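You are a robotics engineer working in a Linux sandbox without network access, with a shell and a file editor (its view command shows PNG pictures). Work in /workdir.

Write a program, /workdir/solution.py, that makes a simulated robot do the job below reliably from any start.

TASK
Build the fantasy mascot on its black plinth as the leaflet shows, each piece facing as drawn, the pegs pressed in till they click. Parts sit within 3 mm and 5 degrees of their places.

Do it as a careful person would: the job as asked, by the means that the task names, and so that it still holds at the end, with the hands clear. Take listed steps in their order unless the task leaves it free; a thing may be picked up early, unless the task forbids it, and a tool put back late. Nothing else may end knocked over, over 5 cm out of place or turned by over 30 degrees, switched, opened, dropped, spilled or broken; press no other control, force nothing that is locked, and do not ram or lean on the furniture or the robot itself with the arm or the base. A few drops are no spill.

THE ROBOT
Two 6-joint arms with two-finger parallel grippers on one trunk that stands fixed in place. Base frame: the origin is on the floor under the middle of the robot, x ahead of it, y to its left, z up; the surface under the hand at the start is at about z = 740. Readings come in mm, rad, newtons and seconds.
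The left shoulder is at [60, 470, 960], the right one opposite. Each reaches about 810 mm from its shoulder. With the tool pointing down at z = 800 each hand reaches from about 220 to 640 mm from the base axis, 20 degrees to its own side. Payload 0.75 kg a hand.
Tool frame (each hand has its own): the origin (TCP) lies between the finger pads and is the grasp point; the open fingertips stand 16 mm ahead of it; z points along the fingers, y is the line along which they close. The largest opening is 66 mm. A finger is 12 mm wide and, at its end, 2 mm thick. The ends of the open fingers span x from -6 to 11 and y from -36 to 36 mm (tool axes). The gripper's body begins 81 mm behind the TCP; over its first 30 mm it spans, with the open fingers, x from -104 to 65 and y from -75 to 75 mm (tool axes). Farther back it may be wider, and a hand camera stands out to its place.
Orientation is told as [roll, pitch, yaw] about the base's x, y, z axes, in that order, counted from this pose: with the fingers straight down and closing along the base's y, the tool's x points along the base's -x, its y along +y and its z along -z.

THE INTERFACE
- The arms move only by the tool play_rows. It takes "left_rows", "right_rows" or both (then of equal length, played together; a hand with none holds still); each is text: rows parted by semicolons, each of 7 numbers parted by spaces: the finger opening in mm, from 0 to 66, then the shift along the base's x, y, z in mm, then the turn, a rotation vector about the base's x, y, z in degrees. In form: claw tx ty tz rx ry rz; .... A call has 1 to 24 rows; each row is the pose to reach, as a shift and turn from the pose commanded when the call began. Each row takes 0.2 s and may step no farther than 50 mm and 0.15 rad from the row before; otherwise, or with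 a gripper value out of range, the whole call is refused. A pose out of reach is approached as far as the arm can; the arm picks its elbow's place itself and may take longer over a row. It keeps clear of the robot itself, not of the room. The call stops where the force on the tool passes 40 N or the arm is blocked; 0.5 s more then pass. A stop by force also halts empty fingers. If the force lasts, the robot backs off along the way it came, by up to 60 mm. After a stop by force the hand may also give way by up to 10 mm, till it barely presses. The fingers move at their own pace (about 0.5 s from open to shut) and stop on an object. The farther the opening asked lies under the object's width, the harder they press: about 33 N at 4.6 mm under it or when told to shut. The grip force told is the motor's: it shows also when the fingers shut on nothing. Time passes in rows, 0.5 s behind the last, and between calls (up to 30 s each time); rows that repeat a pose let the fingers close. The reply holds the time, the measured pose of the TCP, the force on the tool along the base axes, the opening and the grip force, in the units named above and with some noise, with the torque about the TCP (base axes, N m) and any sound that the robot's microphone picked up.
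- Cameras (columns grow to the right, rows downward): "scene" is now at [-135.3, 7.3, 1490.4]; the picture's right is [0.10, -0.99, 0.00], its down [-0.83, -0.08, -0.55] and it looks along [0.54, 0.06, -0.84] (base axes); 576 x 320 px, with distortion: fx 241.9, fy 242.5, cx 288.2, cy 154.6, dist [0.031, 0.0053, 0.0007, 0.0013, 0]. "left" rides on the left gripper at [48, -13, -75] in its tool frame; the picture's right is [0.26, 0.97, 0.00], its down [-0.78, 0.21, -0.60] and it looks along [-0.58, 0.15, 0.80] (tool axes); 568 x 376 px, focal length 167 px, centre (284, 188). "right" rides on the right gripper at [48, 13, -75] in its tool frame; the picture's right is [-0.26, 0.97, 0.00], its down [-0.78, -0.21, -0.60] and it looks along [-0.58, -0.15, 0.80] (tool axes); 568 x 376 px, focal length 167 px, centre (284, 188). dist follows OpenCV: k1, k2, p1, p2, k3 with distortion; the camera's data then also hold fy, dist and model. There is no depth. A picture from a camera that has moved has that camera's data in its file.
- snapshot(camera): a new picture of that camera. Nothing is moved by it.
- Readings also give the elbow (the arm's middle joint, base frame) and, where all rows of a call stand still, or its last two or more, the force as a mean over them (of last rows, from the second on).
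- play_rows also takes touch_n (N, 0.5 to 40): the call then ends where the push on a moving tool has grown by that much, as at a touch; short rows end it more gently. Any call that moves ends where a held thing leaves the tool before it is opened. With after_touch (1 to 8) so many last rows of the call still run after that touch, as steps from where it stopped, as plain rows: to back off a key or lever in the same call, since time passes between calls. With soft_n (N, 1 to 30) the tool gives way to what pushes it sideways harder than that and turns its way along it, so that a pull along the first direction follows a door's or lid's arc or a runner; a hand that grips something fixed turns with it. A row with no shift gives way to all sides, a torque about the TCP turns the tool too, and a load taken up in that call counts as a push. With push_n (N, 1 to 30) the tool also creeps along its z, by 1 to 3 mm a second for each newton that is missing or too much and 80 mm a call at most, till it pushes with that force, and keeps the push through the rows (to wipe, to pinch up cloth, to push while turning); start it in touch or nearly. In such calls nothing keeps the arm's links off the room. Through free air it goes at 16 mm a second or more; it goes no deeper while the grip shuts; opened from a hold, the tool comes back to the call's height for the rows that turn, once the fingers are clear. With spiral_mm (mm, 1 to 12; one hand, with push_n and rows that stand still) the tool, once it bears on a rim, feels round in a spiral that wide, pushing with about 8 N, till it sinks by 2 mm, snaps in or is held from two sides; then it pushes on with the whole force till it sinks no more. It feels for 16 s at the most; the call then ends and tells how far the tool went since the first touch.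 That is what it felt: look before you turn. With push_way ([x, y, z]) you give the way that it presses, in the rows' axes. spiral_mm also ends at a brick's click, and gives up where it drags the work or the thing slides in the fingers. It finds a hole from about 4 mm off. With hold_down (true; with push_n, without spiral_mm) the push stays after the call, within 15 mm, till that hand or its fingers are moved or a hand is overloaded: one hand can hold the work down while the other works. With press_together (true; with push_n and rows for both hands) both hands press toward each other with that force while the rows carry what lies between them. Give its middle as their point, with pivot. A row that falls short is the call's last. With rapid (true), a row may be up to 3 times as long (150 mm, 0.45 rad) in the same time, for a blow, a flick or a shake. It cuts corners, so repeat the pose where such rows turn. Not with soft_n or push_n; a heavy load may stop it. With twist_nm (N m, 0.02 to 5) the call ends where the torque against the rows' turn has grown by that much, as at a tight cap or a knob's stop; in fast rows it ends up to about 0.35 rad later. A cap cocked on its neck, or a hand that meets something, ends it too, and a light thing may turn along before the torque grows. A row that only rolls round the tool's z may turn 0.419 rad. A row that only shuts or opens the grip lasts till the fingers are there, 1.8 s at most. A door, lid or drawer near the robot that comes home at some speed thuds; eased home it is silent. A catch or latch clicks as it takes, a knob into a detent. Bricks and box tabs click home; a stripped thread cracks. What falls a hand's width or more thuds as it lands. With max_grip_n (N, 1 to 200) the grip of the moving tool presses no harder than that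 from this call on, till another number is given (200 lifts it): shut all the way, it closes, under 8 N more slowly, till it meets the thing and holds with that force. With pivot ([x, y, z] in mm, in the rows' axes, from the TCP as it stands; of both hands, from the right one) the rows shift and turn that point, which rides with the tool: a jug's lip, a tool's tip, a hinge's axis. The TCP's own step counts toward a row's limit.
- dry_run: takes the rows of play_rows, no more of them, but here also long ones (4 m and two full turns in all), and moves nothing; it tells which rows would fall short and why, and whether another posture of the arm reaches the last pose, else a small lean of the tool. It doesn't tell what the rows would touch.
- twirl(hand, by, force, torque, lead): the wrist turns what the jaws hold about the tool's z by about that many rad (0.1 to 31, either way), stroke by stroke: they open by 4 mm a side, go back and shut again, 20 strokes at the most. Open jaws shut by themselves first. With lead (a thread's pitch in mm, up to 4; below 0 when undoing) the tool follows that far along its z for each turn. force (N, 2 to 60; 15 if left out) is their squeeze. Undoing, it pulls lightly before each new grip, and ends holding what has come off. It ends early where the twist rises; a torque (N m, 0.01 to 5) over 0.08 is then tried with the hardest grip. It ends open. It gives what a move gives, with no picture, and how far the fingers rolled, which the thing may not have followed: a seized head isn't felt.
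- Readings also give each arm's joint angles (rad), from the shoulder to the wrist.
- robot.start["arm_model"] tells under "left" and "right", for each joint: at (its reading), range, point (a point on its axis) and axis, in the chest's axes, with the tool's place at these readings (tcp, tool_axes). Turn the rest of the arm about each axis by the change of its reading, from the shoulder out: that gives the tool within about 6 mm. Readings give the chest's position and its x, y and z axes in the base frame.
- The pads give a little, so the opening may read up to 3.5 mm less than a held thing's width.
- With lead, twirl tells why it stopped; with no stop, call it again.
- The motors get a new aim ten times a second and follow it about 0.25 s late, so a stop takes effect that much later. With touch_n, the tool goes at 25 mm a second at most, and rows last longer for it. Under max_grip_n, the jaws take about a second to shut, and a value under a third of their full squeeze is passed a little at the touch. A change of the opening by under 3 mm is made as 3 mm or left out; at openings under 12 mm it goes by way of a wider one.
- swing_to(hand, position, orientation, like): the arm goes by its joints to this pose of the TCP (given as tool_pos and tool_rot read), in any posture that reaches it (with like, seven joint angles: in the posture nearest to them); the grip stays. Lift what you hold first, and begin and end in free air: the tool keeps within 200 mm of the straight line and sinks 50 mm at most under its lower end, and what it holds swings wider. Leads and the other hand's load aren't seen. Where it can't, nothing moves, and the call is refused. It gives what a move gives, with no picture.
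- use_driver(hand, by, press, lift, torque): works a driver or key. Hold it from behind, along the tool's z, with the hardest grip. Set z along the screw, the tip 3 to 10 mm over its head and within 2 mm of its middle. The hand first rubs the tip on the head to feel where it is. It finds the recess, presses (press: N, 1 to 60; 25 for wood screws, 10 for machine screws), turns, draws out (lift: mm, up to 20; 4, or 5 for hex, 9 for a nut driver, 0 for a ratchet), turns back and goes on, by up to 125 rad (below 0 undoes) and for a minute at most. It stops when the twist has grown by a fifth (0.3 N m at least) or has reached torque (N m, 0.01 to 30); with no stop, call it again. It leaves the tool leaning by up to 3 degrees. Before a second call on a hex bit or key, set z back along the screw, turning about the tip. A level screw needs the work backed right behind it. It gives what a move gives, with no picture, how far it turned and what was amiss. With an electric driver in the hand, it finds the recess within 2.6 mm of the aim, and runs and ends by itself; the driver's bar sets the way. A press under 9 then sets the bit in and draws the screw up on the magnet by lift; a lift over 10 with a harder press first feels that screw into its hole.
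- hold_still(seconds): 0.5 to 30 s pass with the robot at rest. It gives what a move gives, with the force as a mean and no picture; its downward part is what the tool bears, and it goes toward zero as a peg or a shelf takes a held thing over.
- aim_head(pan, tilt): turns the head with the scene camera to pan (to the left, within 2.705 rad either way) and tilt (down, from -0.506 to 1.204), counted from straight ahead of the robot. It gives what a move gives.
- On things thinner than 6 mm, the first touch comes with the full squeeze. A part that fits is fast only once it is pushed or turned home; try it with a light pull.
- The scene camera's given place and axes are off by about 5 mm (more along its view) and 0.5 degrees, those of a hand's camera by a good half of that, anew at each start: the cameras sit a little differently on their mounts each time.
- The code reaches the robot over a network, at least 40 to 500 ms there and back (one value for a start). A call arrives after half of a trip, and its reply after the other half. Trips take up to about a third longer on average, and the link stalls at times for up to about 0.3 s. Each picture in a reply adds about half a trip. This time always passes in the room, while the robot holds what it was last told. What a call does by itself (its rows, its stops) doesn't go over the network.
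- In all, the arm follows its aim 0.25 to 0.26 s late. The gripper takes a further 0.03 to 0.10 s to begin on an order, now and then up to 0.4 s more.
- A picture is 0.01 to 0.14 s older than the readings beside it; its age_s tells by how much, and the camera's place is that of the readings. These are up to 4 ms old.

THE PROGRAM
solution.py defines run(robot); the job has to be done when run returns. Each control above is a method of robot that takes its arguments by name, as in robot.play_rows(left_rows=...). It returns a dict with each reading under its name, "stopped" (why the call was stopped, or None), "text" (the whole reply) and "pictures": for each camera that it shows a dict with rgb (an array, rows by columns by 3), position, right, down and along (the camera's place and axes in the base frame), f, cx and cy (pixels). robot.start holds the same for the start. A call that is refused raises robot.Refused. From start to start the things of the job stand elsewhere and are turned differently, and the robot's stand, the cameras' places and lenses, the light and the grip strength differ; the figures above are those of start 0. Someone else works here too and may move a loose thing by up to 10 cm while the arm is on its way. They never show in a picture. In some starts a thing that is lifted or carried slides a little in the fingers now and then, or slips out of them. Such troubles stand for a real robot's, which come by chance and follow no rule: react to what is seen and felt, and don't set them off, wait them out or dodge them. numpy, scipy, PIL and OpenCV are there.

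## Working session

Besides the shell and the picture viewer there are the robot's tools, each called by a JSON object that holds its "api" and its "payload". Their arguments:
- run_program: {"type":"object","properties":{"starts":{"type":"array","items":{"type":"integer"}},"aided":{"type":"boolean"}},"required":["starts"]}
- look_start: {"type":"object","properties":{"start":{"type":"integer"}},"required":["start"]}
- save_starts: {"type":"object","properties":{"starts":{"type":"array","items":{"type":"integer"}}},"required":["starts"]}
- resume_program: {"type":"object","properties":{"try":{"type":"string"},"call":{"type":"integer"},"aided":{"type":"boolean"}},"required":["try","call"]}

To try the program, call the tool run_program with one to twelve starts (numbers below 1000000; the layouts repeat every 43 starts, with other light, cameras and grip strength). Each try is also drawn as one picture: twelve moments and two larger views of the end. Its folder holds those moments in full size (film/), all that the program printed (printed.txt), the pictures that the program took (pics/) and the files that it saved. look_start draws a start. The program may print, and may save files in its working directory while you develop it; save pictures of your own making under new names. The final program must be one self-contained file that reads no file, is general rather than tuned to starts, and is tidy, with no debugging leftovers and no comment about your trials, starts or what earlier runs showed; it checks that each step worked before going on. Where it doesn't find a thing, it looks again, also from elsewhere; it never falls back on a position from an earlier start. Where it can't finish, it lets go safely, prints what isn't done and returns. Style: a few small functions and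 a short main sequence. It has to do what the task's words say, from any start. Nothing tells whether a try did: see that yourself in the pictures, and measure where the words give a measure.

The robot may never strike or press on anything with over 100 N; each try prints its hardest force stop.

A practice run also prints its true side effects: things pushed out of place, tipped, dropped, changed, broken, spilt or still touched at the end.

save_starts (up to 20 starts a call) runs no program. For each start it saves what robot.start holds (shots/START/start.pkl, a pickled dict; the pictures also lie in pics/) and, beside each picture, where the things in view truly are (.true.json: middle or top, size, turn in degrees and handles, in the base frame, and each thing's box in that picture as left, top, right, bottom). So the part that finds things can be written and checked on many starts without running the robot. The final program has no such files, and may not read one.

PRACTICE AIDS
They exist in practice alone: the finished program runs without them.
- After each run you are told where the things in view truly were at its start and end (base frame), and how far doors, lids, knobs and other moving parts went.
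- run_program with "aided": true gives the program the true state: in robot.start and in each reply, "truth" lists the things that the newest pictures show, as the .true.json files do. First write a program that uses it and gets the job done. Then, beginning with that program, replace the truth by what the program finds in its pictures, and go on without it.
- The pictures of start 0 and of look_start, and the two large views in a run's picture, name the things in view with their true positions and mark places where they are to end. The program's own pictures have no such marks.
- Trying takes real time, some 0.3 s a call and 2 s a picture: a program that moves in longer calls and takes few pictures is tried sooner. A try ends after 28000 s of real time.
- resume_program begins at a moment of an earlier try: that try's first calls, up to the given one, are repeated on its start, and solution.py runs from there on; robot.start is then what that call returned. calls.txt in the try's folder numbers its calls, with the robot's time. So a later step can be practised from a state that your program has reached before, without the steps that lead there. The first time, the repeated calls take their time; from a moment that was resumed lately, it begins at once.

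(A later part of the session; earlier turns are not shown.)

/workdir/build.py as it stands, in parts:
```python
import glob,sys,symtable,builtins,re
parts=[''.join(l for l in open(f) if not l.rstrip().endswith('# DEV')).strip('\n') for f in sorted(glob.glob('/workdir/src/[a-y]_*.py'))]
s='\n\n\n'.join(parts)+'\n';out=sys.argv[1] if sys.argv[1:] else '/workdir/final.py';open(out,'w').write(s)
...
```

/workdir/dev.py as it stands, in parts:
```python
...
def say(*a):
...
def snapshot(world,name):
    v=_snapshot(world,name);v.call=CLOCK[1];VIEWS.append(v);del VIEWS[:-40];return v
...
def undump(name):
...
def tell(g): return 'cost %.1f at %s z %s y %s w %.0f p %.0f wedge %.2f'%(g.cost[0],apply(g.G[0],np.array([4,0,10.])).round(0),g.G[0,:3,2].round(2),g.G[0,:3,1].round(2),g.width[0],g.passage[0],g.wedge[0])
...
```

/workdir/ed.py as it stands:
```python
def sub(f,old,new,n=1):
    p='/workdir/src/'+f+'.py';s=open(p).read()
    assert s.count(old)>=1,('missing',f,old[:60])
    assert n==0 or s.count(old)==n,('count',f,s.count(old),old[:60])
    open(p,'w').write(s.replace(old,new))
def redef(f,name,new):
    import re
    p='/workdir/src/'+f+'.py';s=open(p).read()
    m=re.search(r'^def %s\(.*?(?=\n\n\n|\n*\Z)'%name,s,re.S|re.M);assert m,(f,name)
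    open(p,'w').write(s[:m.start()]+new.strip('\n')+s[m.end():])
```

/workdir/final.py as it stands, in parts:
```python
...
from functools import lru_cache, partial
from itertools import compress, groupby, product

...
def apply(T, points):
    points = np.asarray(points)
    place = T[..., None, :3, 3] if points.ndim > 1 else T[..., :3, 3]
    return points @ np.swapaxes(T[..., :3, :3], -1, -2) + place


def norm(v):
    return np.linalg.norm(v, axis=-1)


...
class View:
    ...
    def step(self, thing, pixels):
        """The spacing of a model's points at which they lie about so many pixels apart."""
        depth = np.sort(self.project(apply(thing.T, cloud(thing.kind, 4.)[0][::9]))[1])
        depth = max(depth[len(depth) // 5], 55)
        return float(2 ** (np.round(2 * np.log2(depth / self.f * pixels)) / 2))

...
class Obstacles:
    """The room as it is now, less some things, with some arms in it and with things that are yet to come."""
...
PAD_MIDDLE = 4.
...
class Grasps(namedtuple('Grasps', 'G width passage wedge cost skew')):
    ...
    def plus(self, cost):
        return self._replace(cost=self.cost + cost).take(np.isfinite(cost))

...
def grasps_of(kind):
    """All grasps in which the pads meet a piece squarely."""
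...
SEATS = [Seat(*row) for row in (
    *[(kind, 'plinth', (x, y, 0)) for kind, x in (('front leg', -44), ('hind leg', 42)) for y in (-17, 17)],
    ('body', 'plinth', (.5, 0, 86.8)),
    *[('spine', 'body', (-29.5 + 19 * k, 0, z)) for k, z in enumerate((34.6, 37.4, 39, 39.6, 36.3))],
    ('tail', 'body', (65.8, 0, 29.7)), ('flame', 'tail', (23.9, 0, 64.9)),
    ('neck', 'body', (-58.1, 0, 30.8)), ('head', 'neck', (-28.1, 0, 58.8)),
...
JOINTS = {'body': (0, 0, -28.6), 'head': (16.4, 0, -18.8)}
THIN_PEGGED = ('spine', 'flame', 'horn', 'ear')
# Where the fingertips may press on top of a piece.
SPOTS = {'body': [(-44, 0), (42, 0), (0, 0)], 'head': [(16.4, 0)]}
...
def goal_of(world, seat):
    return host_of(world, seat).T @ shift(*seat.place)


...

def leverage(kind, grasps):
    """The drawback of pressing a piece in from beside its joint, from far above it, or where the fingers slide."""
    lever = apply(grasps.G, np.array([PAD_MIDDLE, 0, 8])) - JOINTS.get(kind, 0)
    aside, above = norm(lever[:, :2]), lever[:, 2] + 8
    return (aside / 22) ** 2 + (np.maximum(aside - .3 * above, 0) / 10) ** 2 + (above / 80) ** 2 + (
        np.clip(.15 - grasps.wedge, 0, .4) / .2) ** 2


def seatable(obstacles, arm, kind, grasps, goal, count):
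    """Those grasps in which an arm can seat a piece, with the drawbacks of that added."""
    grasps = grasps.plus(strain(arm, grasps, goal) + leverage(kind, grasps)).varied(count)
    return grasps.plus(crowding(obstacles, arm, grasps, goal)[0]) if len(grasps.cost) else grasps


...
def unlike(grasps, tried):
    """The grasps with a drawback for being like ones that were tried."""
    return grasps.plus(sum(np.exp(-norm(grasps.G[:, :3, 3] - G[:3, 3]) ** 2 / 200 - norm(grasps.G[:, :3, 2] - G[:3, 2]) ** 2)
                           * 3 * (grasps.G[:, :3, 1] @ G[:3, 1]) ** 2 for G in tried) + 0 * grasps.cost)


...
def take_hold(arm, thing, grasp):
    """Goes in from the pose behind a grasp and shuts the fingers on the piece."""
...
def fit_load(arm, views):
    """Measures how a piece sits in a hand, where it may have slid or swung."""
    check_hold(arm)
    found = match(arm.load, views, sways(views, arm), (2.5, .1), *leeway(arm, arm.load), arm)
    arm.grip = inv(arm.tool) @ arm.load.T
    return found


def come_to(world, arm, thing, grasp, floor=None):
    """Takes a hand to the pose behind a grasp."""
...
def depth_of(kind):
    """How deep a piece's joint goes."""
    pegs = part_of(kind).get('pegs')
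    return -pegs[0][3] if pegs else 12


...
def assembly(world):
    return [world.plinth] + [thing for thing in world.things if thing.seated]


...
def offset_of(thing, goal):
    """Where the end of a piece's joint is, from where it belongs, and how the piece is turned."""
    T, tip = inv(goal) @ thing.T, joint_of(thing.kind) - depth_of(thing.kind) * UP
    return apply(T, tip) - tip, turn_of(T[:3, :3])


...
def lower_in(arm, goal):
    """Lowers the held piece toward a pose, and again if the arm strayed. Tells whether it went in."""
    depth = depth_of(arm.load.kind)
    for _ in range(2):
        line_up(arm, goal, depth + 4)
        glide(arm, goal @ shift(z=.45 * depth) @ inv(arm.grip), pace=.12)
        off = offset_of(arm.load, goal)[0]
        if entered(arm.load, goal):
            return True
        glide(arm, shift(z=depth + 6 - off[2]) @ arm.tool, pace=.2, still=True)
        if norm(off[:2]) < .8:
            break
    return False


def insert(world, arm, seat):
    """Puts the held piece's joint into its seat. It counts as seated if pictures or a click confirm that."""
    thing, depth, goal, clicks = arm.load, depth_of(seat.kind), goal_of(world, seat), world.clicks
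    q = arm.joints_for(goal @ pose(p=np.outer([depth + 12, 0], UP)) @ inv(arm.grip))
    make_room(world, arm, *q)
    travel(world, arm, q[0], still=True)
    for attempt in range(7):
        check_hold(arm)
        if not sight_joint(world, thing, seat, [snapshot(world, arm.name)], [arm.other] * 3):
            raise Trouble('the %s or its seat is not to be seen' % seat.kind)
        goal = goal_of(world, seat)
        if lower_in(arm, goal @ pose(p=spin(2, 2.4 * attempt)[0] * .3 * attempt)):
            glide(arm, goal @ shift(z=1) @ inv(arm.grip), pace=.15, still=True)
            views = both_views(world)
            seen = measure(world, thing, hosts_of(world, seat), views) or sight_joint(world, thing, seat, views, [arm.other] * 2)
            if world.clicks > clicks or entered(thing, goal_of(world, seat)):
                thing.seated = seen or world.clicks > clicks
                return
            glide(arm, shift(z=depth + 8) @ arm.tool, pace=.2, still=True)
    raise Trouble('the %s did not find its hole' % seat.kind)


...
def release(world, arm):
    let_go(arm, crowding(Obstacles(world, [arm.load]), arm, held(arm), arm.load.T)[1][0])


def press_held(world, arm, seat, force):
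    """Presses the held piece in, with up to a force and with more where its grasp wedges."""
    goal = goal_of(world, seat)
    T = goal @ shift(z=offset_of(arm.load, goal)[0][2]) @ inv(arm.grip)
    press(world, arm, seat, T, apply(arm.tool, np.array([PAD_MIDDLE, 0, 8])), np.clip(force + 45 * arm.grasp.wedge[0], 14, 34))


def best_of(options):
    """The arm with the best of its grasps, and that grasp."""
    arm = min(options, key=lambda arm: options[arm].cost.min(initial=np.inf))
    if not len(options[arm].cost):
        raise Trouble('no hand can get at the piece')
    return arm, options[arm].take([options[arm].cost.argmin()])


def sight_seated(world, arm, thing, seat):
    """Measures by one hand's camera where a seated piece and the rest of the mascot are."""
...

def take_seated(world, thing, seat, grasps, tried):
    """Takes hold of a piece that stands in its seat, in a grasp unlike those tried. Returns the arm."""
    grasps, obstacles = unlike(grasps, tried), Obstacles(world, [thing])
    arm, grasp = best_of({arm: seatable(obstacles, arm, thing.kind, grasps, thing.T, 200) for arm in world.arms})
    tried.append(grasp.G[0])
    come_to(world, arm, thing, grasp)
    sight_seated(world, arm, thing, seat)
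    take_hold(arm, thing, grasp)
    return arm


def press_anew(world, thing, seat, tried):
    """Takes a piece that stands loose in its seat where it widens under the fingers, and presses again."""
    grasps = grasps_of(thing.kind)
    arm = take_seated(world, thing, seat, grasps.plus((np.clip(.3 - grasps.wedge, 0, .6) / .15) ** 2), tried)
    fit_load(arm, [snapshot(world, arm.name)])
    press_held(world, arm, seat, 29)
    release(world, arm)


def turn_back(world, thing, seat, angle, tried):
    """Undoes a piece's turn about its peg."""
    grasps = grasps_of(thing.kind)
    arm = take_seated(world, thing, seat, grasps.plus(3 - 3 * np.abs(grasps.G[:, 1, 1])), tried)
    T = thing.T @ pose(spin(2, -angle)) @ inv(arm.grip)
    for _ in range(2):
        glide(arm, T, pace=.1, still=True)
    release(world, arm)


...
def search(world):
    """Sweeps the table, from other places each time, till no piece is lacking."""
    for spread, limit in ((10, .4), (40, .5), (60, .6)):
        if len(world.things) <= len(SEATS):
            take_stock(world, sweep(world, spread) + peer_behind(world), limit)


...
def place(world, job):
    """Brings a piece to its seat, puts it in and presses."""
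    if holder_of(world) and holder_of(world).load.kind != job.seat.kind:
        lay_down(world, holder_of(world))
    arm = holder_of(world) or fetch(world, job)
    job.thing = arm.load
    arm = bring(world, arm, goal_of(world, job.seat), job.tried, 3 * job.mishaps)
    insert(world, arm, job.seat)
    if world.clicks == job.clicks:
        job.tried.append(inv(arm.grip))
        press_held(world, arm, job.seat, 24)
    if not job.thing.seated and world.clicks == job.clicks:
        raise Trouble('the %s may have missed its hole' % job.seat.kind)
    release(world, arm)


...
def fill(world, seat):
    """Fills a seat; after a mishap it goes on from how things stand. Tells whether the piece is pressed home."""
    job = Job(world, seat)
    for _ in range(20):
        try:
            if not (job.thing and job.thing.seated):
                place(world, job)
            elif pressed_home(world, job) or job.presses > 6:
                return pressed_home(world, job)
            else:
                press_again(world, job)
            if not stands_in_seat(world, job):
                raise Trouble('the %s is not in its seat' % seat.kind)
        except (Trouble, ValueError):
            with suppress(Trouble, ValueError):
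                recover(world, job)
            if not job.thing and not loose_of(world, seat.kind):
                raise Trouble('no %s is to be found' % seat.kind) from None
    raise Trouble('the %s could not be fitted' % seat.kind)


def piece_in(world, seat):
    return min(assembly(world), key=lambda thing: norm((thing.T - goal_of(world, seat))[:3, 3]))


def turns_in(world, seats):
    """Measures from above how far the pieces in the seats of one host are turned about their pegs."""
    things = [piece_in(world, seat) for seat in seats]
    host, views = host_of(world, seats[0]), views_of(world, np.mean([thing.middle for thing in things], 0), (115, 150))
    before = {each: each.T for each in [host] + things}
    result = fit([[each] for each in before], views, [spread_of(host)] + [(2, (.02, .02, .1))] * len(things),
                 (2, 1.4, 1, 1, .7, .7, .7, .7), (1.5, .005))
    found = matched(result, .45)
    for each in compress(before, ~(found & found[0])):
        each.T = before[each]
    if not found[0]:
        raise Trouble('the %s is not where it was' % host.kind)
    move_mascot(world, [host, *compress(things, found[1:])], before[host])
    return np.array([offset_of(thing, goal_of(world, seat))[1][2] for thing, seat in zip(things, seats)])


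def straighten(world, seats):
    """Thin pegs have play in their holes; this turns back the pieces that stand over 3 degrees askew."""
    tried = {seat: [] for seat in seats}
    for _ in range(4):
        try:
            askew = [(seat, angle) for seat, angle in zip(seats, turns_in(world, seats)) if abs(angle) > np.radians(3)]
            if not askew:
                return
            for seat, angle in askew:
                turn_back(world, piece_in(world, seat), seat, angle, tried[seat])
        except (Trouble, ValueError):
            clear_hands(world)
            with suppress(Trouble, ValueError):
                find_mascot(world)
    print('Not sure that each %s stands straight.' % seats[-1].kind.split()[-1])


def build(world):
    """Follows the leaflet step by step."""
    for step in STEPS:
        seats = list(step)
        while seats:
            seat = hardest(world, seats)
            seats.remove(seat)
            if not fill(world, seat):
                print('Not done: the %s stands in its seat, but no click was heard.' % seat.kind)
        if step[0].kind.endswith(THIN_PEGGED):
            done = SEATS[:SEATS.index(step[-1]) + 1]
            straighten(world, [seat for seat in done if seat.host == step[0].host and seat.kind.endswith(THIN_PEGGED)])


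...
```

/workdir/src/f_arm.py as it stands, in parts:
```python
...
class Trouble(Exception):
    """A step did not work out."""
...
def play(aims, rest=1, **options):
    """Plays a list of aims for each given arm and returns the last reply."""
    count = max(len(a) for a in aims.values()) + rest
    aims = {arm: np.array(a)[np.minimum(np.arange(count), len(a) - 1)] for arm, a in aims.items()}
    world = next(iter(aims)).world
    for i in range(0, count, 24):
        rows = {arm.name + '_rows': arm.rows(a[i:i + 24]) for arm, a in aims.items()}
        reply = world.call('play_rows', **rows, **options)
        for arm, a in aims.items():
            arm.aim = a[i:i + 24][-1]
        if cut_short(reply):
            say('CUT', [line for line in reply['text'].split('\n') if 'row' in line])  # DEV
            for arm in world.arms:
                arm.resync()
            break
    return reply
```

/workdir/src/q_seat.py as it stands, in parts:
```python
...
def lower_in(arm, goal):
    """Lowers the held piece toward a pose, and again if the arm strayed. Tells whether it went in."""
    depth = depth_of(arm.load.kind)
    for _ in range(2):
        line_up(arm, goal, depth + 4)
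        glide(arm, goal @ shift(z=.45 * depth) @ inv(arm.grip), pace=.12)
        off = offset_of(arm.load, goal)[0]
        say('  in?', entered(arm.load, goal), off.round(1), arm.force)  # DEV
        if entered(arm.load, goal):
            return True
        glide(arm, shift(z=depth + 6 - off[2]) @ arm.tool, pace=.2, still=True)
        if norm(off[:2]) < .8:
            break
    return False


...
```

```bash
cd /workdir && cp -r src bak/src_055 && cat > e.py <<'E'
from ed import *
import re
def drop(f,name):
    p='/workdir/src/'+f+'.py';s=open(p).read()
    m=re.search(r'^def %s\(.*?\n\n\n'%name,s,re.S|re.M);assert m,(f,name)
    open(p,'w').write(s[:m.start()]+s[m.end():])
for n in ('piece_in','turns_in','straighten'): drop('s_main',n)
drop('q_seat','turn_back');drop('q_seat','take_seated')
sub('s_main','''        if step[0].kind.endswith(THIN_PEGGED):
            done = SEATS[:SEATS.index(step[-1]) + 1]
            straighten(world, [seat for seat in done if seat.host == step[0].host and seat.kind.endswith(THIN_PEGGED)])
''','')
sub('o_plan',"THIN_PEGGED = ('spine', 'flame', 'horn', 'ear')\n",'')
sub('a_geo','compress, groupby','groupby')
redef('q_seat','press_anew','''
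def press_anew(world, thing, seat, tried):
    """Takes a piece that stands loose in its seat where it widens under the fingers, and presses again."""
    grasps, obstacles = unlike(grasps_of(thing.kind), tried), Obstacles(world, [thing])
    grasps = grasps.plus((np.clip(.3 - grasps.wedge, 0, .6) / .15) ** 2)
    arm, grasp = best_of({arm: seatable(obstacles, arm, thing.kind, grasps, thing.T, 200) for arm in world.arms})
    say('  ANEW', arm.name, tell(grasp))  # DEV
    tried.append(grasp.G[0])
    come_to(world, arm, thing, grasp)
    sight_seated(world, arm, thing, seat)
    take_hold(arm, thing, grasp)
    fit_load(arm, [snapshot(world, arm.name)])
    press_held(world, arm, seat, 29)
    release(world, arm)
''')
redef('o_plan','leverage','''
def leverage(kind, grasps):
    """The drawback of pressing a piece in from beside its joint, from far above it, or where the fingers slide.

    A spine that is not held by its flat sides is apt to turn in its hole.
    """
    lever = apply(grasps.G, np.array([PAD_MIDDLE, 0, 8])) - JOINTS.get(kind, 0)
    aside, above, askew = norm(lever[:, :2]), lever[:, 2] + 8, np.abs(grasps.G[:, 1, 1]) < .98
    return (aside / 22) ** 2 + (np.maximum(aside - .3 * above, 0) / 10) ** 2 + (above / 80) ** 2 + (
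        np.clip(.15 - grasps.wedge, 0, .4) / .2) ** 2 + 10 * askew * (kind == 'spine')
''')
redef('q_seat','entered','''
def entered(thing, goal, highest=9.5):
    """Whether a piece's joint is in its hole; one that stands high may as well rest on a sloping rim."""
    off = offset_of(thing, goal)[0]
    return off[2] < min(depth_of(thing.kind) - 3, highest) and norm(off[:2]) < 2.5
''')
sub('q_seat','if entered(arm.load, goal):','if entered(arm.load, goal, depth):')
sub('q_seat',"entered(arm.load, goal), off","entered(arm.load, goal, depth), off")
sub('q_seat','* .3 * attempt)','* .4 * attempt)')
sub('s_main','''    if not job.thing.seated and world.clicks == job.clicks:
        raise Trouble''','''    if world.clicks == job.clicks and (not job.thing.seated or offset_of(job.thing, goal_of(world, job.seat))[0][2] > 8):
        job.thing.seated = False
        raise Trouble''')
sub('s_main','''    for _ in range(20):
        try:
            if not (job.thing''','''    for _ in range(20):
        if job.mishaps > 9:
            break
        try:
            if not (job.thing''')
sub('f_arm','''    world = next(iter(aims)).world
''','''    if not all(np.isfinite(a).all() for a in aims.values()):
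        raise Trouble('a pose is out of reach')
    world = next(iter(aims)).world
''')
E
python3 e.py && python3 build.py && sed -n 10,62p src/f_arm.py && cat build.py && diff -r bak/src_053 src | grep -c . && cat > t.py <<'E'
from dev import *
w=undump('runs/055_start384/'+[f for f in os.listdir('runs/055_start384') if f.startswith('ck10_')][0])[0]
for seat in SEATS[5:10]:
    thing=min(assembly(w),key=lambda t:norm((t.T-goal_of(w,seat))[:3,3]));tried=[]
    for k in range(6):
        grasps, obstacles = unlike(grasps_of(thing.kind), tried), Obstacles(w, [thing])
        grasps = grasps.plus((np.clip(.3 - grasps.wedge, 0, .6) / .15) ** 2)
        arm, grasp = best_of({arm: seatable(obstacles, arm, thing.kind, grasps, thing.T, 200) for arm in w.arms})
        tried.append(grasp.G[0])
        if k in(0,2,5): print(seat.place[0],k,arm.name,tell(grasp))
E
python3 t.py
```

```text
3079 lines; undefined set() unused {'Seat', '_'} long 5


class Arm:
    """One arm. Readings and aims are the motors' angles; q, tool and camera are the calibrated ones."""

    def __init__(self, world, name):
        self.world, self.name, self.side = world, name, SIDES[name]
        (self.offset, self.mount, self.trim), self.base = np.zeros((3, 6)), pose()
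        self.claw, self.other, self.astray = 66., None, True
        self.load, self.grip, self.grasp = None, None, None
        self.note(world.robot.start)
        self.aim = self.reading

    def note(self, reply):
        self.reading = np.delete(reply[self.name + '_joint angles'], 2)
        self.opening, self.force = reply[self.name + '_opening'], np.array(reply[self.name + '_ft_force'])
        R = Rotation.from_euler('xyz', reply[self.name + '_tool_rot']).as_matrix() @ DOWN
        self.note_pose(pose(R, reply[self.name + '_tool_pos']))

    def note_pose(self, T):
        """Takes the joint angles from the tool's pose, which is read more finely."""
        finer = joints_for(self.side, T)
        if np.abs(finer - self.reading).max() < .1:
            self.reading = finer
        if self.load:
            self.load.T = self.tool @ self.grip

    @property
    def q(self):
        return self.reading + self.offset

    @property
    def tool(self):
        return self.pose_at(self.q)

    @property
    def lens(self):
        return lens(self.side) @ step_pose(self.mount)

    def pose_at(self, q):
        return self.base @ chain(self.side, q)[0]

    def joints_for(self, T):
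        return joints_for(self.side, inv(self.base) @ T)

    def rows(self, aims):
        here, poses = chain(self.side, self.aim)[0], chain(self.side, aims)[0]
        turns = np.degrees(turn_of(poses[:, :3, :3] @ here[:3, :3].T))
        rows = np.c_[np.full(len(aims), self.claw), poses[:, :3, 3] - here[:3, 3], turns]
        return ';'.join(' '.join('%.3f' % value for value in row) for row in rows)

    def resync(self):
        """Commands the pose that the arm is in, so that its aim is known again."""
import glob,sys,symtable,builtins,re
parts=[''.join(l for l in open(f) if not l.rstrip().endswith('# DEV')).strip('\n') for f in sorted(glob.glob('/workdir/src/[a-y]_*.py'))]
s='\n\n\n'.join(parts)+'\n';out=sys.argv[1] if sys.argv[1:] else '/workdir/final.py';open(out,'w').write(s)
top=symtable.symtable(s,out,'exec');defined={x.get_name() for x in top.get_symbols() if x.is_assigned() or x.is_imported() or x.is_namespace()};used=set()
def walk(t):
    for x in t.get_symbols():
        if (t is top or x.is_global()) and x.is_referenced(): used.add(x.get_name())
    for c in t.get_children(): walk(c)
walk(top);print(len(s.split('\n')),'lines; undefined',used-defined-set(dir(builtins)),'unused',defined-used-{'run','__doc__'},'long',sum(len(l)>130 for l in s.split('\n')))
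104
-29.5 0 left cost 3.8 at [ 2.  0. 25.] z [ 0.98 -0.   -0.19] y [ 0.  1. -0.] w 7 p 9 wedge 0.12
-29.5 2 right cost 4.8 at [ 1.  0. 16.] z [ 1. -0. -0.] y [-0. -1.  0.] w 8 p 9 wedge 0.03
-29.5 5 left cost 8.5 at [-1.  0. 16.] z [ 1. -0. -0.] y [-0. -1.  0.] w 8 p 9 wedge 0.03
-10.5 0 left cost 3.9 at [ 3.  0. 17.] z [ 0. -0. -1.] y [ 0. -1.  0.] w 9 p 9 wedge 0.08
-10.5 2 left cost 6.2 at [ 2.  0. 18.] z [-0.26  0.   -0.97] y [0. 1. 0.] w 9 p 9 wedge 0.07
-10.5 5 left cost 9.3 at [ 2.  0. 18.] z [-0.26  0.   -0.97] y [0. 1. 0.] w 9 p 9 wedge 0.07
8.5 0 left cost 3.9 at [ 3.  0. 17.] z [ 0. -0. -1.] y [ 0. -1.  0.] w 9 p 9 wedge 0.08
8.5 2 left cost 6.5 at [ 3.  0. 17.] z [-0.1   0.   -0.99] y [ 0.  1. -0.] w 9 p 9 wedge 0.07
8.5 5 left cost 10.0 at [ 3.  0. 12.] z [ 0.96 -0.   -0.28] y [-0. -1.  0.] w 8 p 9 wedge -0.01
27.5 0 left cost 3.8 at [ 3.  0. 17.] z [ 0. -0. -1.] y [0. 1. 0.] w 9 p 9 wedge 0.08
27.5 2 left cost 7.0 at [ 3.  0. 17.] z [ 0. -0. -1.] y [ 0. -1.  0.] w 9 p 9 wedge 0.08
27.5 5 left cost 11.4 at [ 0.  0. 19.] z [ 0.5  -0.   -0.87] y [ 0. -1.  0.] w 9 p 9 wedge 0.08
46.5 0 left cost 3.8 at [ 3.  0. 17.] z [ 0. -0. -1.] y [ 0. -1.  0.] w 9 p 9 wedge 0.08
46.5 2 left cost 7.2 at [ 3.  0. 17.] z [ 0. -0. -1.] y [0. 1. 0.] w 9 p 9 wedge 0.08
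46.5 5 left cost 11.6 at [6. 0. 7.] z [ 0.71 -0.   -0.71] y [ 0. -1.  0.] w 8 p 9 wedge -0.06
```

```bash
cd /workdir && sleep 20; grep -n '^\s*#\|"""' final.py | cut -c1-170 | cut -d: -f2- | sed 's/^ *//' | head -260
```

```text
"""Builds the fantasy mascot on its plinth.
"""
# ---------------------------------------------------------------- geometry
"""The upright planes round level corners."""
"""How far points lie outside the convex solid within these planes."""
# ---------------------------------------------------------------- the kit
# In a piece's frame the mascot faces -x and z is up. rings: middle (x, y, z) and half axes of the
# sections along the piece. pegs: x, y, z of root, z of tip, width. holes: x, y, side, width.
# ---------------------------------------------------------------- models of the pieces
"""The folk pattern: rows of eyes and of triangles, parted by dots and lines."""
"""Points of the lofted skin, v along it and u (in repeats of the pattern) round it."""
"""Middles and area normals of a grid's cells."""
"""Paints the holes, and the head's eyes and mouth."""
"""The plinth's top with its ovals, holes and arrow."""
"""The model of a kind of piece; a right one is the left one mirrored."""
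"""Points, area normals and colours of a piece, about a step apart."""
# ---------------------------------------------------------------- comparing models with pictures
"""Sparse matrix that spreads the visible points over the pixels, and which points these are."""
"""Colours, cover, depth and normals of a model."""
"""The model's colours, lit from the side that suits the picture."""
"""What lies behind a piece, carried in from the dull pixels round it."""
"""The model's colours in the shading and the colour cast of the picture."""
"""Correlation of the fine pattern of two pictures within an area."""
"""Normal equations for a step of the pose T (in the camera's frame), the misfit and the pixel count."""
# ---------------------------------------------------------------- the arms' kinematics
"""The tool's pose, and a point and the axis of each joint."""
"""Shift of a point that rides with the tool, and the tool's turn, for each joint."""
"""Joint angles for tool poses, elbow up and wrist bent forward; NaN where out of reach."""
"""How far joint angles lie inside their working range."""
"""A hand camera's pose in the tool's frame."""
# ---------------------------------------------------------------- moving the arms
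"""A step did not work out."""
"""A move was cut short."""
"""One arm. Readings and aims are the motors' angles; q, tool and camera are the calibrated ones."""
"""Takes the joint angles from the tool's pose, which is read more finely."""
"""Commands the pose that the arm is in, so that its aim is known again."""
"""Aims along a way in joint space, one for each row."""
"""Plays a list of aims for each given arm and returns the last reply."""
# ---------------------------------------------------------------- what is where
# Sections of a finger: z, x from, x to, y from, y to (y counts from half the opening).
# The rest of a hand as balls: x, y, z, radius.
"""Balls that fill a hand, in the tool's frame, for one opening or many."""
"""Corners of the convex blocks that a hand hides things behind."""
"""The arms, the pieces with the plinth first, the racks' corners as they are and as they were, and the leaflet."""
"""Works one of the robot's controls, and takes note of the readings and the sounds."""
"""Takes note that the table reaches to these places."""
"""Corners of the tops of the plinth and of the racks."""
"""The plinth and the racks as the planes round them."""
# ---------------------------------------------------------------- pictures
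"""A picture with the table's colour made grey, and the camera's pose."""
"""Pixel places and depths of points in the base frame."""
"""The move that takes what a hand holds now back to where it was in this picture."""
"""An image's values where a 2D array of points shows."""
"""Paints where the convex solid with these corners shows."""
"""The coloured pixels, and these with the gaps between them filled."""
"""Where a hand shows, and how far off. The place of the other hand is less sure: what is dull near it counts too."""
"""For each pixel, the depth of the nearest thing that is known to be there."""
"""Where large black things other than the plinth show: parts of the robot."""
"""The spacing of a model's points at which they lie about so many pixels apart."""
"""Normal equations for the pose T that allow for an error of the distance, as one picture tells it poorly."""
"""Moves groups of things, each as one, till they match the views.
"""
# ---------------------------------------------------------------- finding the plinth, the leaflet and the racks
# The leaflet's brightness in squares of 20 mm.
"""Poses for rows of x, y and yaw."""
"""Correlation of a flat pattern with the picture; the image's last channel tells where it may be used."""
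"""The best pose of a pattern that stands at height z, within bounds on x, y and yaw, and its score."""
"""Bounds on x, y and yaw round a pose, and how many places to try within them."""
"""The pose of the leaflet's lower edge, with x leading away from its face."""
"""The corners of a rack, moved by up to so many mm to where its wood ends in the pictures."""
"""A picture's warmth, where no known or coloured thing shows, and where wood does."""
"""Outlines of the areas at the racks' height that are wood in the pictures."""
# ---------------------------------------------------------------- calibration
"""The plinth's pose in one camera's frame, with the matrix that scales its errors; None if it doesn't match."""
"""Finds the arms' joint offsets, camera mounts and footings that agree best with sightings of the plinth."""
# ---------------------------------------------------------------- keeping clear
"""Balls (x, y, z, radius) carried by poses."""
"""The hand's balls with a margin that grows away from the fingertips."""
"""How far a hand stays, by its readings, from the zone that the robot keeps free round its cart and its arms' feet."""
"""The room as it is now, less some things, with some arms in it and with things that are yet to come."""
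"""The least clearance of each set of balls, counted up to a limit."""
"""The clearance of an arm and its load at joint angles."""
"""About how many rows a move between joint angles takes."""
"""The drawback of carrying a piece high up or near the table's edges."""
"""The ways and their likes on which the load goes in straight lines, the safest for the load first."""
"""A free way in joint space: straight, over the top, or by a random detour. None if there is none."""
# ---------------------------------------------------------------- steering the soft arms
"""By how much the aims must lead the joints to make up for sag and for friction against a motion."""
"""The rows' aims that take an arm along a way of true joint angles."""
"""Moves arms along their ways. With still, the aims end where friction holds the joints best."""
"""The way on which the tool goes from pose to pose in straight lines."""
"""Joint angles at which an arm is out of the way; with a load it stays low over the table."""
"""Sends the other arm home if it is near where an arm has to go."""
"""A free way to joint angles; the other arm makes room if it has to."""
"""Takes an arm to joint angles. After a stop it backs off, and goes on more slowly."""
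"""Free joint angles at which the camera has a point in the clear part of its picture, and the lines of sight."""
"""A picture of a point by the arm that gets there most easily, from another side than the given lines of sight."""
# ---------------------------------------------------------------- getting to know the room
"""Finds the plinth and the leaflet with the head's camera."""
"""Each hand looks at the plinth from postures that differ as much as they can."""
"""Pictures of the whole table: each hand scans its half, first across and then outward."""
"""Pictures of the strips of table that the racks hide from the robot's side."""
# ---------------------------------------------------------------- finding the pieces
# Ground colour, size of its patch and kinds, in the order of the search.
"""Colours without their brightness."""
"""What a view shows of coloured things that are not yet accounted for."""
"""Which points lie in the open, and the paint that shows there: 0 for none, 1 for a dull one."""
"""The distance from the patches with its slope, and their tints."""
"""For points in the room, how well the views agree that they are coloured, and on which paint."""
"""Points that are coloured in nearly all views and that have support."""
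"""The middle of the strongest patch of about a size among weighted points, and its strength."""
"""A few rings of points round a piece's middle, their normals and their mean tints."""
"""Orientations in which a piece can lie or stand."""
"""How badly poses of a piece's middle match the coloured patches, and steps toward a better match."""
"""Poses of a piece near a place that match the patches; with level, only poses of rest."""
"""The masks that show a place best: unhidden, near and from different sides; and how near each one is worth."""
"""Whether a piece rests on something and covers patches that nothing else accounts for."""
"""The mirrored kind of piece, lying as nearly as it can like this one."""
"""The piece of one of these kinds that best explains the patch at a place; None if none does."""
"""Takes pictures of a place till there are enough near ones, and returns the best masks of it."""
"""Finds the pieces that the world lacks, the large ones first; in a second round also among patches of other colours."""
# ---------------------------------------------------------------- ways to hold a piece
# How far from its middle a heavy piece can be held without swinging.
# From which width on a piece is held by its narrow ends.
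"""Poses of the tool in a piece's frame, the widths held, the widths that the fingers pass, how much
the width grows if the fingers slide down, their drawbacks, and how they are turned off square."""
"""The best grasps, no two of them alike."""
"""Random poses of the shut hand in which its tips end on places."""
"""Frames along a piece and its pegs: z runs along it, y is a line for the fingers to close on."""
"""Points (x, how far it lies back, z) of a finger's inner face, with a margin round it."""
"""How far points stand out along +y and along -y at places (x, z)."""
"""The drawback of holding a piece along y by keen edges or from end to end, so that it may twist out."""
"""All grasps in which the pads meet a piece squarely."""
"""The square grasps, and skewed ones that are good enough to carry a piece a little way."""
# ---------------------------------------------------------------- planning the way of a piece
# The leaflet's steps: each piece with the one that it sits on, and its place on that.
# Where a piece's joint lies in its own frame, if not at the origin.
# Where the fingertips may press on top of a piece.
"""The pieces as they will stand in the finished mascot, in the leaflet's order."""
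"""The drawback of a value that is less than plenty; infinite under the least."""
"""The indices of the least of the finite costs."""
"""The drawback of the postures in which an arm comes to a piece at T, holds it and raises it."""
"""The drawback of the lack of room round a hand at a piece, and the best opening to come or go with.
"""
"""The drawback of pressing a piece in from beside its joint, from far above it, or where the fingers slide.
"""
"""Those grasps in which an arm can seat a piece, with the drawbacks of that added."""
"""Those grasps in which an arm can lift a piece, with the drawbacks of that added."""
"""For each pair of grasps, the drawback of both hands holding the piece at once."""
"""The grasps with which an arm may take over a piece, with the drawbacks of all that follows."""
"""Which points lie within a rack."""
"""The table's height at a piece."""
"""The grasps with a drawback for being like ones that were tried."""
"""Ways to pick a piece up, each as its drawback, the arm and the grasp."""
# ---------------------------------------------------------------- picking up and handing over
"""Moves the tool to a pose, and learns from what is left of the error."""
"""Goes in from the pose behind a grasp and shuts the fingers on the piece."""
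"""The grasp that a hand has now."""
"""Fits a thing to views. If that fails, poses scattered about a pivot are tried. Tells whether it matches."""
"""About what, and how far, a piece may have shifted and turned in a hand or on its own."""
"""How far the cameras may be off, if one hand's camera is taken to be right."""
"""Measures how a piece sits in a hand, where it may have slid or swung."""
"""Takes a hand to the pose behind a grasp."""
"""Comes to a piece on the table, and measures from there how it lies."""
"""The fine pattern that a picture shows on a grid of points in the racks' tops."""
"""Wiggles the held piece out of a rack. If the rack comes along, it is set back."""
"""Joint angles of both arms for a hand-over, the taker's still behind its grasp; None if there are none."""
"""Hands the held piece over till it is in a grasp that can seat it. Returns the arm that has it then.
"""
"""For poses of a piece on the table, the drawback of taking it from there straight to its seat."""
"""Puts the held piece down on a free part of the table; a heavy one so that it needs no hand-over."""
# ---------------------------------------------------------------- seating a piece
"""How deep a piece's joint goes."""
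"""The things to go by in seating a piece."""
"""How large the things' surfaces within about a reach of a joint show in cameras."""
"""A picture that shows groups of things round a joint well, from another side than the given views; None if there is no way."""
"""Lets the rest of the mascot follow parts that have moved; small ones tell nothing of its turn."""
"""Fits a piece and what it goes on to views. Tells whether both match; if not, their poses are kept."""
"""Measures a piece against its seat, with a new picture by each of the arms in turn till both match.
"""
"""By how much the aims must lead the joints for the hand to push at a point with a force."""
"""Where the end of a piece's joint is, from where it belongs, and how the piece is turned."""
"""Steers the held piece to a height over a pose."""
"""Whether a piece's joint is in its hole; one that stands high may as well rest on a sloping rim."""
"""Lowers the held piece toward a pose, and again if the arm strayed. Tells whether it went in."""
"""Puts the held piece's joint into its seat. It counts as seated if pictures or a click confirm that."""
"""The way to push from a point: toward the joint, but not so that the body rocks on its legs."""
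"""Pushes from the tool's pose T, harder and harder, till it clicks or the fingers begin to slide."""
"""Presses the held piece in, with up to a force and with more where its grasp wedges."""
"""The arm with the best of its grasps, and that grasp."""
"""Measures by one hand's camera where a seated piece and the rest of the mascot are."""
"""Takes a piece that stands loose in its seat where it widens under the fingers, and presses again."""
"""Presses on top of a piece with the shut fingertips."""
# ---------------------------------------------------------------- freeing a piece that is hard to get at
# The middles of the balls of 4 mm radius that stand for a fingertip.
# How far a rack is shifted to make room for a finger.
"""The middles of the balls that stand for a hand's fingertips and for what it holds, in the tool's frame."""
"""Random bearings, leans, rolls and openings for a hand at places, most of them leaning toward its shoulder."""
"""Rows of x, y, their shifts, bearing, lean, roll and opening as hands on the table, their balls and their strokes."""
"""The poses in which strokes of balls may leave a piece; what is not known is drawn by chance."""
"""The drawback of the better ways to lift a piece."""
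"""A measure for poses of a piece: the drawback of the way that is left to one from which it is easy to lift."""
"""The best of rows that tell pushes, their drawbacks, and by how much they are likely to lessen that of the piece."""
"""Ways to push a piece toward a better place, each as its drawback, the piece and the deed."""
"""Lets go of what stands in the mascot, lays down or keeps what is carried, and takes the hands out of the way."""
"""Looks for a loose piece where it was last, then round that place, then all over the table."""
"""Lowers the fingertips, or what they hold, onto the table beside a piece and strokes along it."""
"""The pieces that stand in or on a rack."""
"""Measures anew where a rack stands; the pieces in it go along."""
"""The numbers of the racks that a piece lies against, or nearly."""
"""Shifts a rack a little away from a piece."""
"""How a rack moves if it is pushed inward at points of its side, and the drawbacks of that."""
"""Random poses of the shut hand a little above the table, just short of points of a rack's side."""
"""Ways to shift a rack away from a piece that lies against it, or to clear the rack's way first."""
"""Ways to set a piece down elsewhere, each as its drawback, the piece and the deed."""
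"""How far places are from the nearer shoulder."""
"""Draws a piece nearer with a leg that is held by its upper end."""
"""Ways to get a leg into a grasp that reaches far toward a piece, each as its drawback, the piece and the deed."""
"""The best way to make a piece easier to get at: setting it or a neighbour aside, or pushing it."""
"""Of the pieces of a kind, the one that will be hardest to get at when its turn comes, and how hard."""
"""Moves the pieces that are hard to get at, while the mascot is not yet in the way."""
# ---------------------------------------------------------------- the job
"""A seat that is being filled: the piece for it, the grasps tried so far and the clicks heard before."""
"""Sweeps the table, from other places each time, till no piece is lacking."""
"""The seat that suffers most if the others are filled before it."""
"""Picks up a piece for a seat, after making it easier to get at if need be. Returns the arm that holds it."""
"""Brings a piece to its seat, puts it in and presses."""
"""Whether pictures show the piece in its seat."""
"""Measures anew where the mascot stands."""
"""Takes the hands out of the way and finds out how things stand."""
"""Whether a piece that stands in its seat needs no more pressing."""
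"""Fills a seat; after a mishap it goes on from how things stand. Tells whether the piece is pressed home."""
"""Follows the leaflet step by step."""
```

```bash
cd /workdir && cp solution.py bak/dev_055.py && python3 build.py solution.py && python3 -c "
import solution
print(solution.__doc__)" && grep -c "say(\|DEV\|pickle\|open(" solution.py; tail -32 solution.py
```

```text
3079 lines; undefined set() unused {'Seat', '_'} long 5
Builds the fantasy mascot on its plinth.

Every piece has a painted 3D model that is fitted to the pictures of the hand cameras. A piece is
picked up, handed over where the first grasp does not suit its seat, steered over its hole while
the other hand watches, pressed home and checked. Lengths are in mm, poses are 4x4 matrices.

0
            if not stands_in_seat(world, job):
                raise Trouble('the %s is not in its seat' % seat.kind)
        except (Trouble, ValueError):
            with suppress(Trouble, ValueError):
                recover(world, job)
            if not job.thing and not loose_of(world, seat.kind):
                raise Trouble('no %s is to be found' % seat.kind) from None
    raise Trouble('the %s could not be fitted' % seat.kind)


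def build(world):
    """Follows the leaflet step by step."""
    for step in STEPS:
        seats = list(step)
        while seats:
            seat = hardest(world, seats)
            seats.remove(seat)
            if not fill(world, seat):
                print('Not done: the %s stands in its seat, but no click was heard.' % seat.kind)


def run(robot):
    world = World(robot)
    try:
        survey(world)
        clear_site(world)
        build(world)
    except (Trouble, ValueError) as trouble:
        fitted = sum(thing.seated for thing in world.things)
        print('Not done: %s, so only %d of the %d pieces are fitted.' % (trouble, fitted, len(SEATS)))
    if world.things:
        clear_hands(world)
```

{"api": "run_program", "payload": {"starts": [388,389,390,391,392,393]}}

```text
start 388: the program ran to its end; ended at 3857 s after 1569 calls; force stops 0; side effects: none; picture: runs/056_start388/film.png
truly, at the start (base frame, mm): mascot plinth middle [465.0, 30.0, 751.0], turned -90.0 degrees; mascot body middle [340.0, 197.0, 773.0], turned -91.0 degrees; front leg middle [656.0, 377.0, 749.0], turned -98.0 degrees; front leg middle [436.0, 433.0, 749.0], turned 158.0 degrees; big hind leg middle [561.0, 148.0, 750.0], turned -73.0 degrees; big hind leg middle [401.0, 496.0, 750.0], turned -152.0 degrees; back spine middle [390.0, -145.0, 771.0], turned -90.0 degrees; back spine middle [390.0, -187.0, 771.0], turned 90.0 degrees; back spine middle [391.0, -232.0, 771.0], turned 0.0 degrees; back spine middle [390.0, -277.0, 771.0], turned -90.0 degrees; back spine middle [390.0, -319.0, 771.0], turned 90.0 degrees; ruffed neck middle [554.0, 459.0, 757.0], turned -152.0 degrees; curved tail middle [666.0, 308.0, 748.0], turned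 146.0 degrees; left wing middle [604.0, -135.0, 757.0], turned 90.0 degrees; right wing middle [645.0, -304.0, 747.0], turned 151.0 degrees; mascot head middle [337.0, 457.0, 761.0], turned -87.0 degrees
truly, at the end (base frame, mm): mascot plinth middle [462.0, 31.0, 751.0], turned -89.0 degrees; mascot body middle [462.0, 30.0, 853.0], turned -89.0 degrees; front leg middle [444.0, 79.0, 791.0], turned -86.0 degrees; front leg middle [478.0, 79.0, 791.0], turned -90.0 degrees; big hind leg middle [480.0, -8.0, 791.0], turned -89.0 degrees; big hind leg middle [446.0, -9.0, 791.0], turned -89.0 degrees; back spine middle [462.0, 41.0, 893.0], turned -89.0 degrees; back spine middle [461.0, 60.0, 891.0], turned -88.0 degrees; back spine middle [462.0, 3.0, 896.0], turned -89.0 degrees; back spine middle [462.0, 22.0, 895.0], turned -91.0 degrees; back spine middle [463.0, -16.0, 892.0], turned -90.0 degrees; ruffed neck middle [460.0, 93.0, 896.0], turned -89.0 degrees; curved tail middle [464.0, -48.0, 907.0], turned -88.0 degrees; left wing middle [429.0, 34.0, 919.0], turned -89.0 degrees; right wing middle [495.0, 35.0, 919.0], turned -89.0 degrees; mascot head middle [460.0, 116.0, 940.0], turned -90.0 degrees

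start 389: the program ran to its end; ended at 2758 s after 1254 calls; force stops 0; side effects: none; picture: runs/056_start389/film.png
truly, at the start (base frame, mm): mascot plinth middle [412.0, -34.0, 751.0], turned -90.0 degrees; mascot body middle [296.0, 195.0, 773.0], turned -94.0 degrees; front leg middle [548.0, 127.0, 749.0], turned -72.0 degrees; front leg middle [292.0, 31.0, 749.0], turned 63.0 degrees; big hind leg middle [540.0, 52.0, 750.0], turned -66.0 degrees; big hind leg middle [561.0, -25.0, 750.0], turned 73.0 degrees; back spine middle [318.0, -193.0, 771.0], turned -102.0 degrees; back spine middle [309.0, -233.0, 771.0], turned 78.0 degrees; back spine middle [301.0, -278.0, 771.0], turned -12.0 degrees; back spine middle [291.0, -322.0, 771.0], turned -102.0 degrees; back spine middle [282.0, -362.0, 771.0], turned 78.0 degrees; ruffed neck middle [614.0, 309.0, 757.0], turned -31.0 degrees; curved tail middle [508.0, 420.0, 748.0], turned 66.0 degrees; left wing middle [343.0, -426.0, 744.0], turned 64.0 degrees; right wing middle [544.0, -116.0, 747.0], turned 178.0 degrees; mascot head middle [272.0, 330.0, 761.0], turned 5.0 degrees
truly, at the end (base frame, mm): mascot plinth middle [409.0, -30.0, 751.0], turned -91.0 degrees; mascot body middle [409.0, -31.0, 853.0], turned -91.0 degrees; front leg middle [427.0, 18.0, 791.0], turned -91.0 degrees; front leg middle [392.0, 18.0, 791.0], turned -90.0 degrees; big hind leg middle [426.0, -70.0, 791.0], turned -91.0 degrees; big hind leg middle [392.0, -69.0, 791.0], turned -91.0 degrees; back spine middle [408.0, -77.0, 892.0], turned -92.0 degrees; back spine middle [408.0, -58.0, 896.0], turned -91.0 degrees; back spine middle [409.0, -1.0, 891.0], turned -90.0 degrees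; ruffed neck middle [409.0, 32.0, 896.0], turned -91.0 degrees; curved tail middle [408.0, -109.0, 907.0], turned -91.0 degrees; left wing middle [376.0, -26.0, 919.0], turned -90.0 degrees; right wing middle [442.0, -27.0, 919.0], turned -91.0 degrees; mascot head middle [409.0, 55.0, 940.0], turned -91.0 degrees; tail flame middle [408.0, -122.0, 966.0], turned -89.0 degrees; left horn middle [396.0, 59.0, 977.0], turned -91.0 degrees

start 390: the program ran to its end; ended at 4084 s after 1711 calls; force stops 0; side effects: none; picture: runs/056_start390/film.png
truly, at the start (base frame, mm): mascot plinth middle [415.0, 80.0, 751.0], turned -90.0 degrees; mascot body middle [310.0, 296.0, 773.0], turned -88.0 degrees; front leg middle [534.0, 184.0, 749.0], turned -172.0 degrees; front leg middle [500.0, 519.0, 749.0], turned -80.0 degrees; big hind leg middle [597.0, 383.0, 750.0], turned -67.0 degrees; big hind leg middle [343.0, 408.0, 750.0], turned 139.0 degrees; back spine middle [340.0, -95.0, 771.0], turned -90.0 degrees; back spine middle [340.0, -137.0, 771.0], turned 90.0 degrees; back spine middle [341.0, -182.0, 771.0], turned 0.0 degrees; back spine middle [340.0, -227.0, 771.0], turned -90.0 degrees; back spine middle [340.0, -269.0, 771.0], turned 90.0 degrees; ruffed neck middle [560.0, 245.0, 757.0], turned 95.0 degrees; curved tail middle [542.0, 492.0, 748.0], turned -86.0 degrees; left wing middle [641.0, -206.0, 744.0], turned -129.0 degrees; right wing middle [533.0, 102.0, 747.0], turned 14.0 degrees; mascot head middle [290.0, 449.0, 761.0], turned -65.0 degrees
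truly, at the end (base frame, mm): mascot plinth middle [411.0, 81.0, 751.0], turned -89.0 degrees; mascot body middle [411.0, 81.0, 853.0], turned -89.0 degrees; front leg middle [393.0, 129.0, 791.0], turned -90.0 degrees; big hind leg middle [429.0, 42.0, 791.0], turned -89.0 degrees; big hind leg middle [395.0, 42.0, 791.0], turned -89.0 degrees; back spine middle [410.0, 111.0, 891.0], turned -93.0 degrees; back spine middle [411.0, 54.0, 896.0], turned -89.0 degrees; back spine middle [411.0, 35.0, 892.0], turned -91.0 degrees; back spine middle [411.0, 73.0, 895.0], turned -90.0 degrees; back spine middle [411.0, 92.0, 893.0], turned -89.0 degrees; ruffed neck middle [410.0, 144.0, 896.0], turned -89.0 degrees; curved tail middle [412.0, 3.0, 907.0], turned -89.0 degrees; left wing middle [378.0, 85.0, 919.0], turned -89.0 degrees; right wing middle [444.0, 86.0, 919.0], turned -89.0 degrees; mascot head middle [410.0, 166.0, 940.0], turned -90.0 degrees; tail flame middle [412.0, -10.0, 966.0], turned -91.0 degrees

start 391: the program ran to its end; ended at 3115 s after 1429 calls; force stops 3, the hardest at 57 N; side effects: none; picture: runs/056_start391/film.png
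truly, at the start (base frame, mm): mascot plinth middle [415.0, -70.0, 751.0], turned -90.0 degrees; mascot body middle [310.0, 144.0, 773.0], turned -82.0 degrees; front leg middle [321.0, 13.0, 749.0], turned -38.0 degrees; front leg middle [551.0, 231.0, 749.0], turned 172.0 degrees; big hind leg middle [548.0, 123.0, 750.0], turned 0.0 degrees; big hind leg middle [236.0, -83.0, 750.0], turned -101.0 degrees; back spine middle [340.0, -245.0, 771.0], turned -90.0 degrees; back spine middle [340.0, -287.0, 771.0], turned 90.0 degrees; back spine middle [341.0, -332.0, 771.0], turned 0.0 degrees; back spine middle [340.0, -377.0, 771.0], turned -90.0 degrees; back spine middle [340.0, -419.0, 771.0], turned 90.0 degrees; ruffed neck middle [543.0, 60.0, 757.0], turned -176.0 degrees; curved tail middle [433.0, 314.0, 748.0], turned -119.0 degrees; left wing middle [504.0, -513.0, 744.0], turned -6.0 degrees; right wing middle [269.0, -165.0, 747.0], turned -24.0 degrees; mascot head middle [302.0, 348.0, 761.0], turned 180.0 degrees
truly, at the end (base frame, mm): mascot plinth middle [415.0, -70.0, 751.0], turned -91.0 degrees; mascot body middle [414.0, -72.0, 853.0], turned -91.0 degrees; front leg middle [398.0, -22.0, 791.0], turned -90.0 degrees; big hind leg middle [431.0, -110.0, 791.0], turned -91.0 degrees; big hind leg middle [397.0, -110.0, 791.0], turned -91.0 degrees; back spine middle [414.0, -80.0, 895.0], turned -90.0 degrees; back spine middle [414.0, -61.0, 893.0], turned -91.0 degrees; back spine middle [414.0, -99.0, 896.0], turned -91.0 degrees; back spine middle [415.0, -42.0, 891.0], turned -87.0 degrees; back spine middle [413.0, -118.0, 892.0], turned -91.0 degrees; ruffed neck middle [415.0, -9.0, 896.0], turned -91.0 degrees; curved tail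 middle [413.0, -150.0, 907.0], turned -92.0 degrees; left wing middle [381.0, -67.0, 919.0], turned -91.0 degrees; right wing middle [447.0, -67.0, 919.0], turned -91.0 degrees; mascot head middle [416.0, 14.0, 940.0], turned -92.0 degrees; tail flame middle [412.0, -162.0, 966.0], turned -92.0 degrees

start 392: the program ran to its end; ended at 5921 s after 3050 calls; force stops 1, the hardest at 50 N; side effects: none; picture: runs/056_start392/film.png
truly, at the start (base frame, mm): mascot plinth middle [487.0, -5.0, 751.0], turned 45.0 degrees; mascot body middle [402.0, 226.0, 773.0], turned -74.0 degrees; front leg middle [686.0, 300.0, 749.0], turned -157.0 degrees; front leg middle [428.0, 365.0, 749.0], turned -10.0 degrees; big hind leg middle [449.0, 455.0, 750.0], turned -6.0 degrees; big hind leg middle [587.0, 143.0, 750.0], turned 6.0 degrees; back spine middle [440.0, -195.0, 771.0], turned -90.0 degrees; back spine middle [440.0, -237.0, 771.0], turned 90.0 degrees; back spine middle [441.0, -282.0, 771.0], turned 0.0 degrees; back spine middle [440.0, -327.0, 771.0], turned -90.0 degrees; back spine middle [440.0, -369.0, 771.0], turned 90.0 degrees; ruffed neck middle [670.0, 363.0, 757.0], turned -139.0 degrees; curved tail middle [667.0, 241.0, 748.0], turned 168.0 degrees; left wing middle [602.0, -471.0, 744.0], turned -126.0 degrees; right wing middle [599.0, -228.0, 800.0], turned -90.0 degrees; mascot head middle [370.0, 392.0, 761.0], turned -52.0 degrees
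truly, at the end (base frame, mm): mascot plinth middle [478.0, -13.0, 751.0], turned 45.0 degrees; mascot body middle [479.0, -11.0, 853.0], turned 45.0 degrees; front leg middle [432.0, -34.0, 791.0], turned 45.0 degrees; front leg middle [456.0, -58.0, 791.0], turned 45.0 degrees; big hind leg middle [518.0, 3.0, 791.0], turned 45.0 degrees; big hind leg middle [494.0, 27.0, 791.0], turned 45.0 degrees; back spine middle [512.0, 21.0, 892.0], turned 45.0 degrees; back spine middle [458.0, -32.0, 891.0], turned 45.0 degrees; back spine middle [498.0, 8.0, 896.0], turned 45.0 degrees; back spine middle [471.0, -19.0, 893.0], turned 45.0 degrees; back spine middle [485.0, -6.0, 895.0], turned 44.0 degrees; ruffed neck middle [434.0, -56.0, 896.0], turned 45.0 degrees; curved tail middle [535.0, 44.0, 907.0], turned 45.0 degrees; left wing middle [602.0, -471.0, 744.0], turned -126.0 degrees; right wing middle [388.0, 75.0, 747.0], turned -132.0 degrees; mascot head middle [418.0, -72.0, 940.0], turned 45.0 degrees
Not done: no right ear is to be found, so only 17 of the 20 pieces are fitted.

start 393: the program ran to its end; ended at 9373 s after 6345 calls; force stops 2, the hardest at 40 N; side effects: mz spine2 on the floor; picture: runs/056_start393/film.png
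truly, at the start (base frame, mm): mascot plinth middle [465.0, -70.0, 751.0], turned -90.0 degrees; mascot body middle [311.0, 101.0, 773.0], turned -73.0 degrees; front leg middle [568.0, 37.0, 749.0], turned 161.0 degrees; front leg middle [278.0, 223.0, 749.0], turned -29.0 degrees; big hind leg middle [492.0, 327.0, 750.0], turned 37.0 degrees; big hind leg middle [606.0, 151.0, 750.0], turned 152.0 degrees; back spine middle [390.0, -245.0, 771.0], turned -90.0 degrees; back spine middle [390.0, -287.0, 771.0], turned 90.0 degrees; back spine middle [391.0, -332.0, 771.0], turned 0.0 degrees; back spine middle [390.0, -377.0, 771.0], turned -90.0 degrees; back spine middle [390.0, -419.0, 771.0], turned 90.0 degrees; ruffed neck middle [690.0, 279.0, 757.0], turned 36.0 degrees; curved tail middle [413.0, 196.0, 748.0], turned 149.0 degrees; left wing middle [517.0, -527.0, 744.0], turned -140.0 degrees; right wing middle [300.0, -340.0, 747.0], turned -179.0 degrees; mascot head middle [314.0, 334.0, 761.0], turned 149.0 degrees
truly, at the end (base frame, mm): mascot plinth middle [459.0, -71.0, 751.0], turned -90.0 degrees; mascot body middle [459.0, -71.0, 853.0], turned -90.0 degrees; front leg middle [443.0, -23.0, 791.0], turned -92.0 degrees; big hind leg middle [476.0, -110.0, 791.0], turned -90.0 degrees; big hind leg middle [442.0, -110.0, 791.0], turned -91.0 degrees; back spine middle [632.0, -377.0, 744.0], turned -57.0 degrees; back spine middle [313.0, -193.0, 744.0], turned -121.0 degrees; back spine middle [459.0, -77.0, 896.0], turned 93.0 degrees; back spine middle [386.0, -418.0, 771.0], turned 89.0 degrees; ruffed neck middle [690.0, 279.0, 757.0], turned 36.0 degrees; curved tail middle [413.0, 196.0, 748.0], turned 149.0 degrees; left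 wing middle [517.0, -527.0, 744.0], turned -140.0 degrees; right wing middle [277.0, -403.0, 747.0], turned -173.0 degrees; mascot head middle [314.0, 334.0, 761.0], turned 149.0 degrees; tail flame middle [325.0, -118.0, 747.0], turned -67.0 degrees; left horn middle [307.0, -286.0, 744.0], turned 11.0 degrees
Not done: the spine could not be fitted, so only 5 of the 20 pieces are fitted.
```

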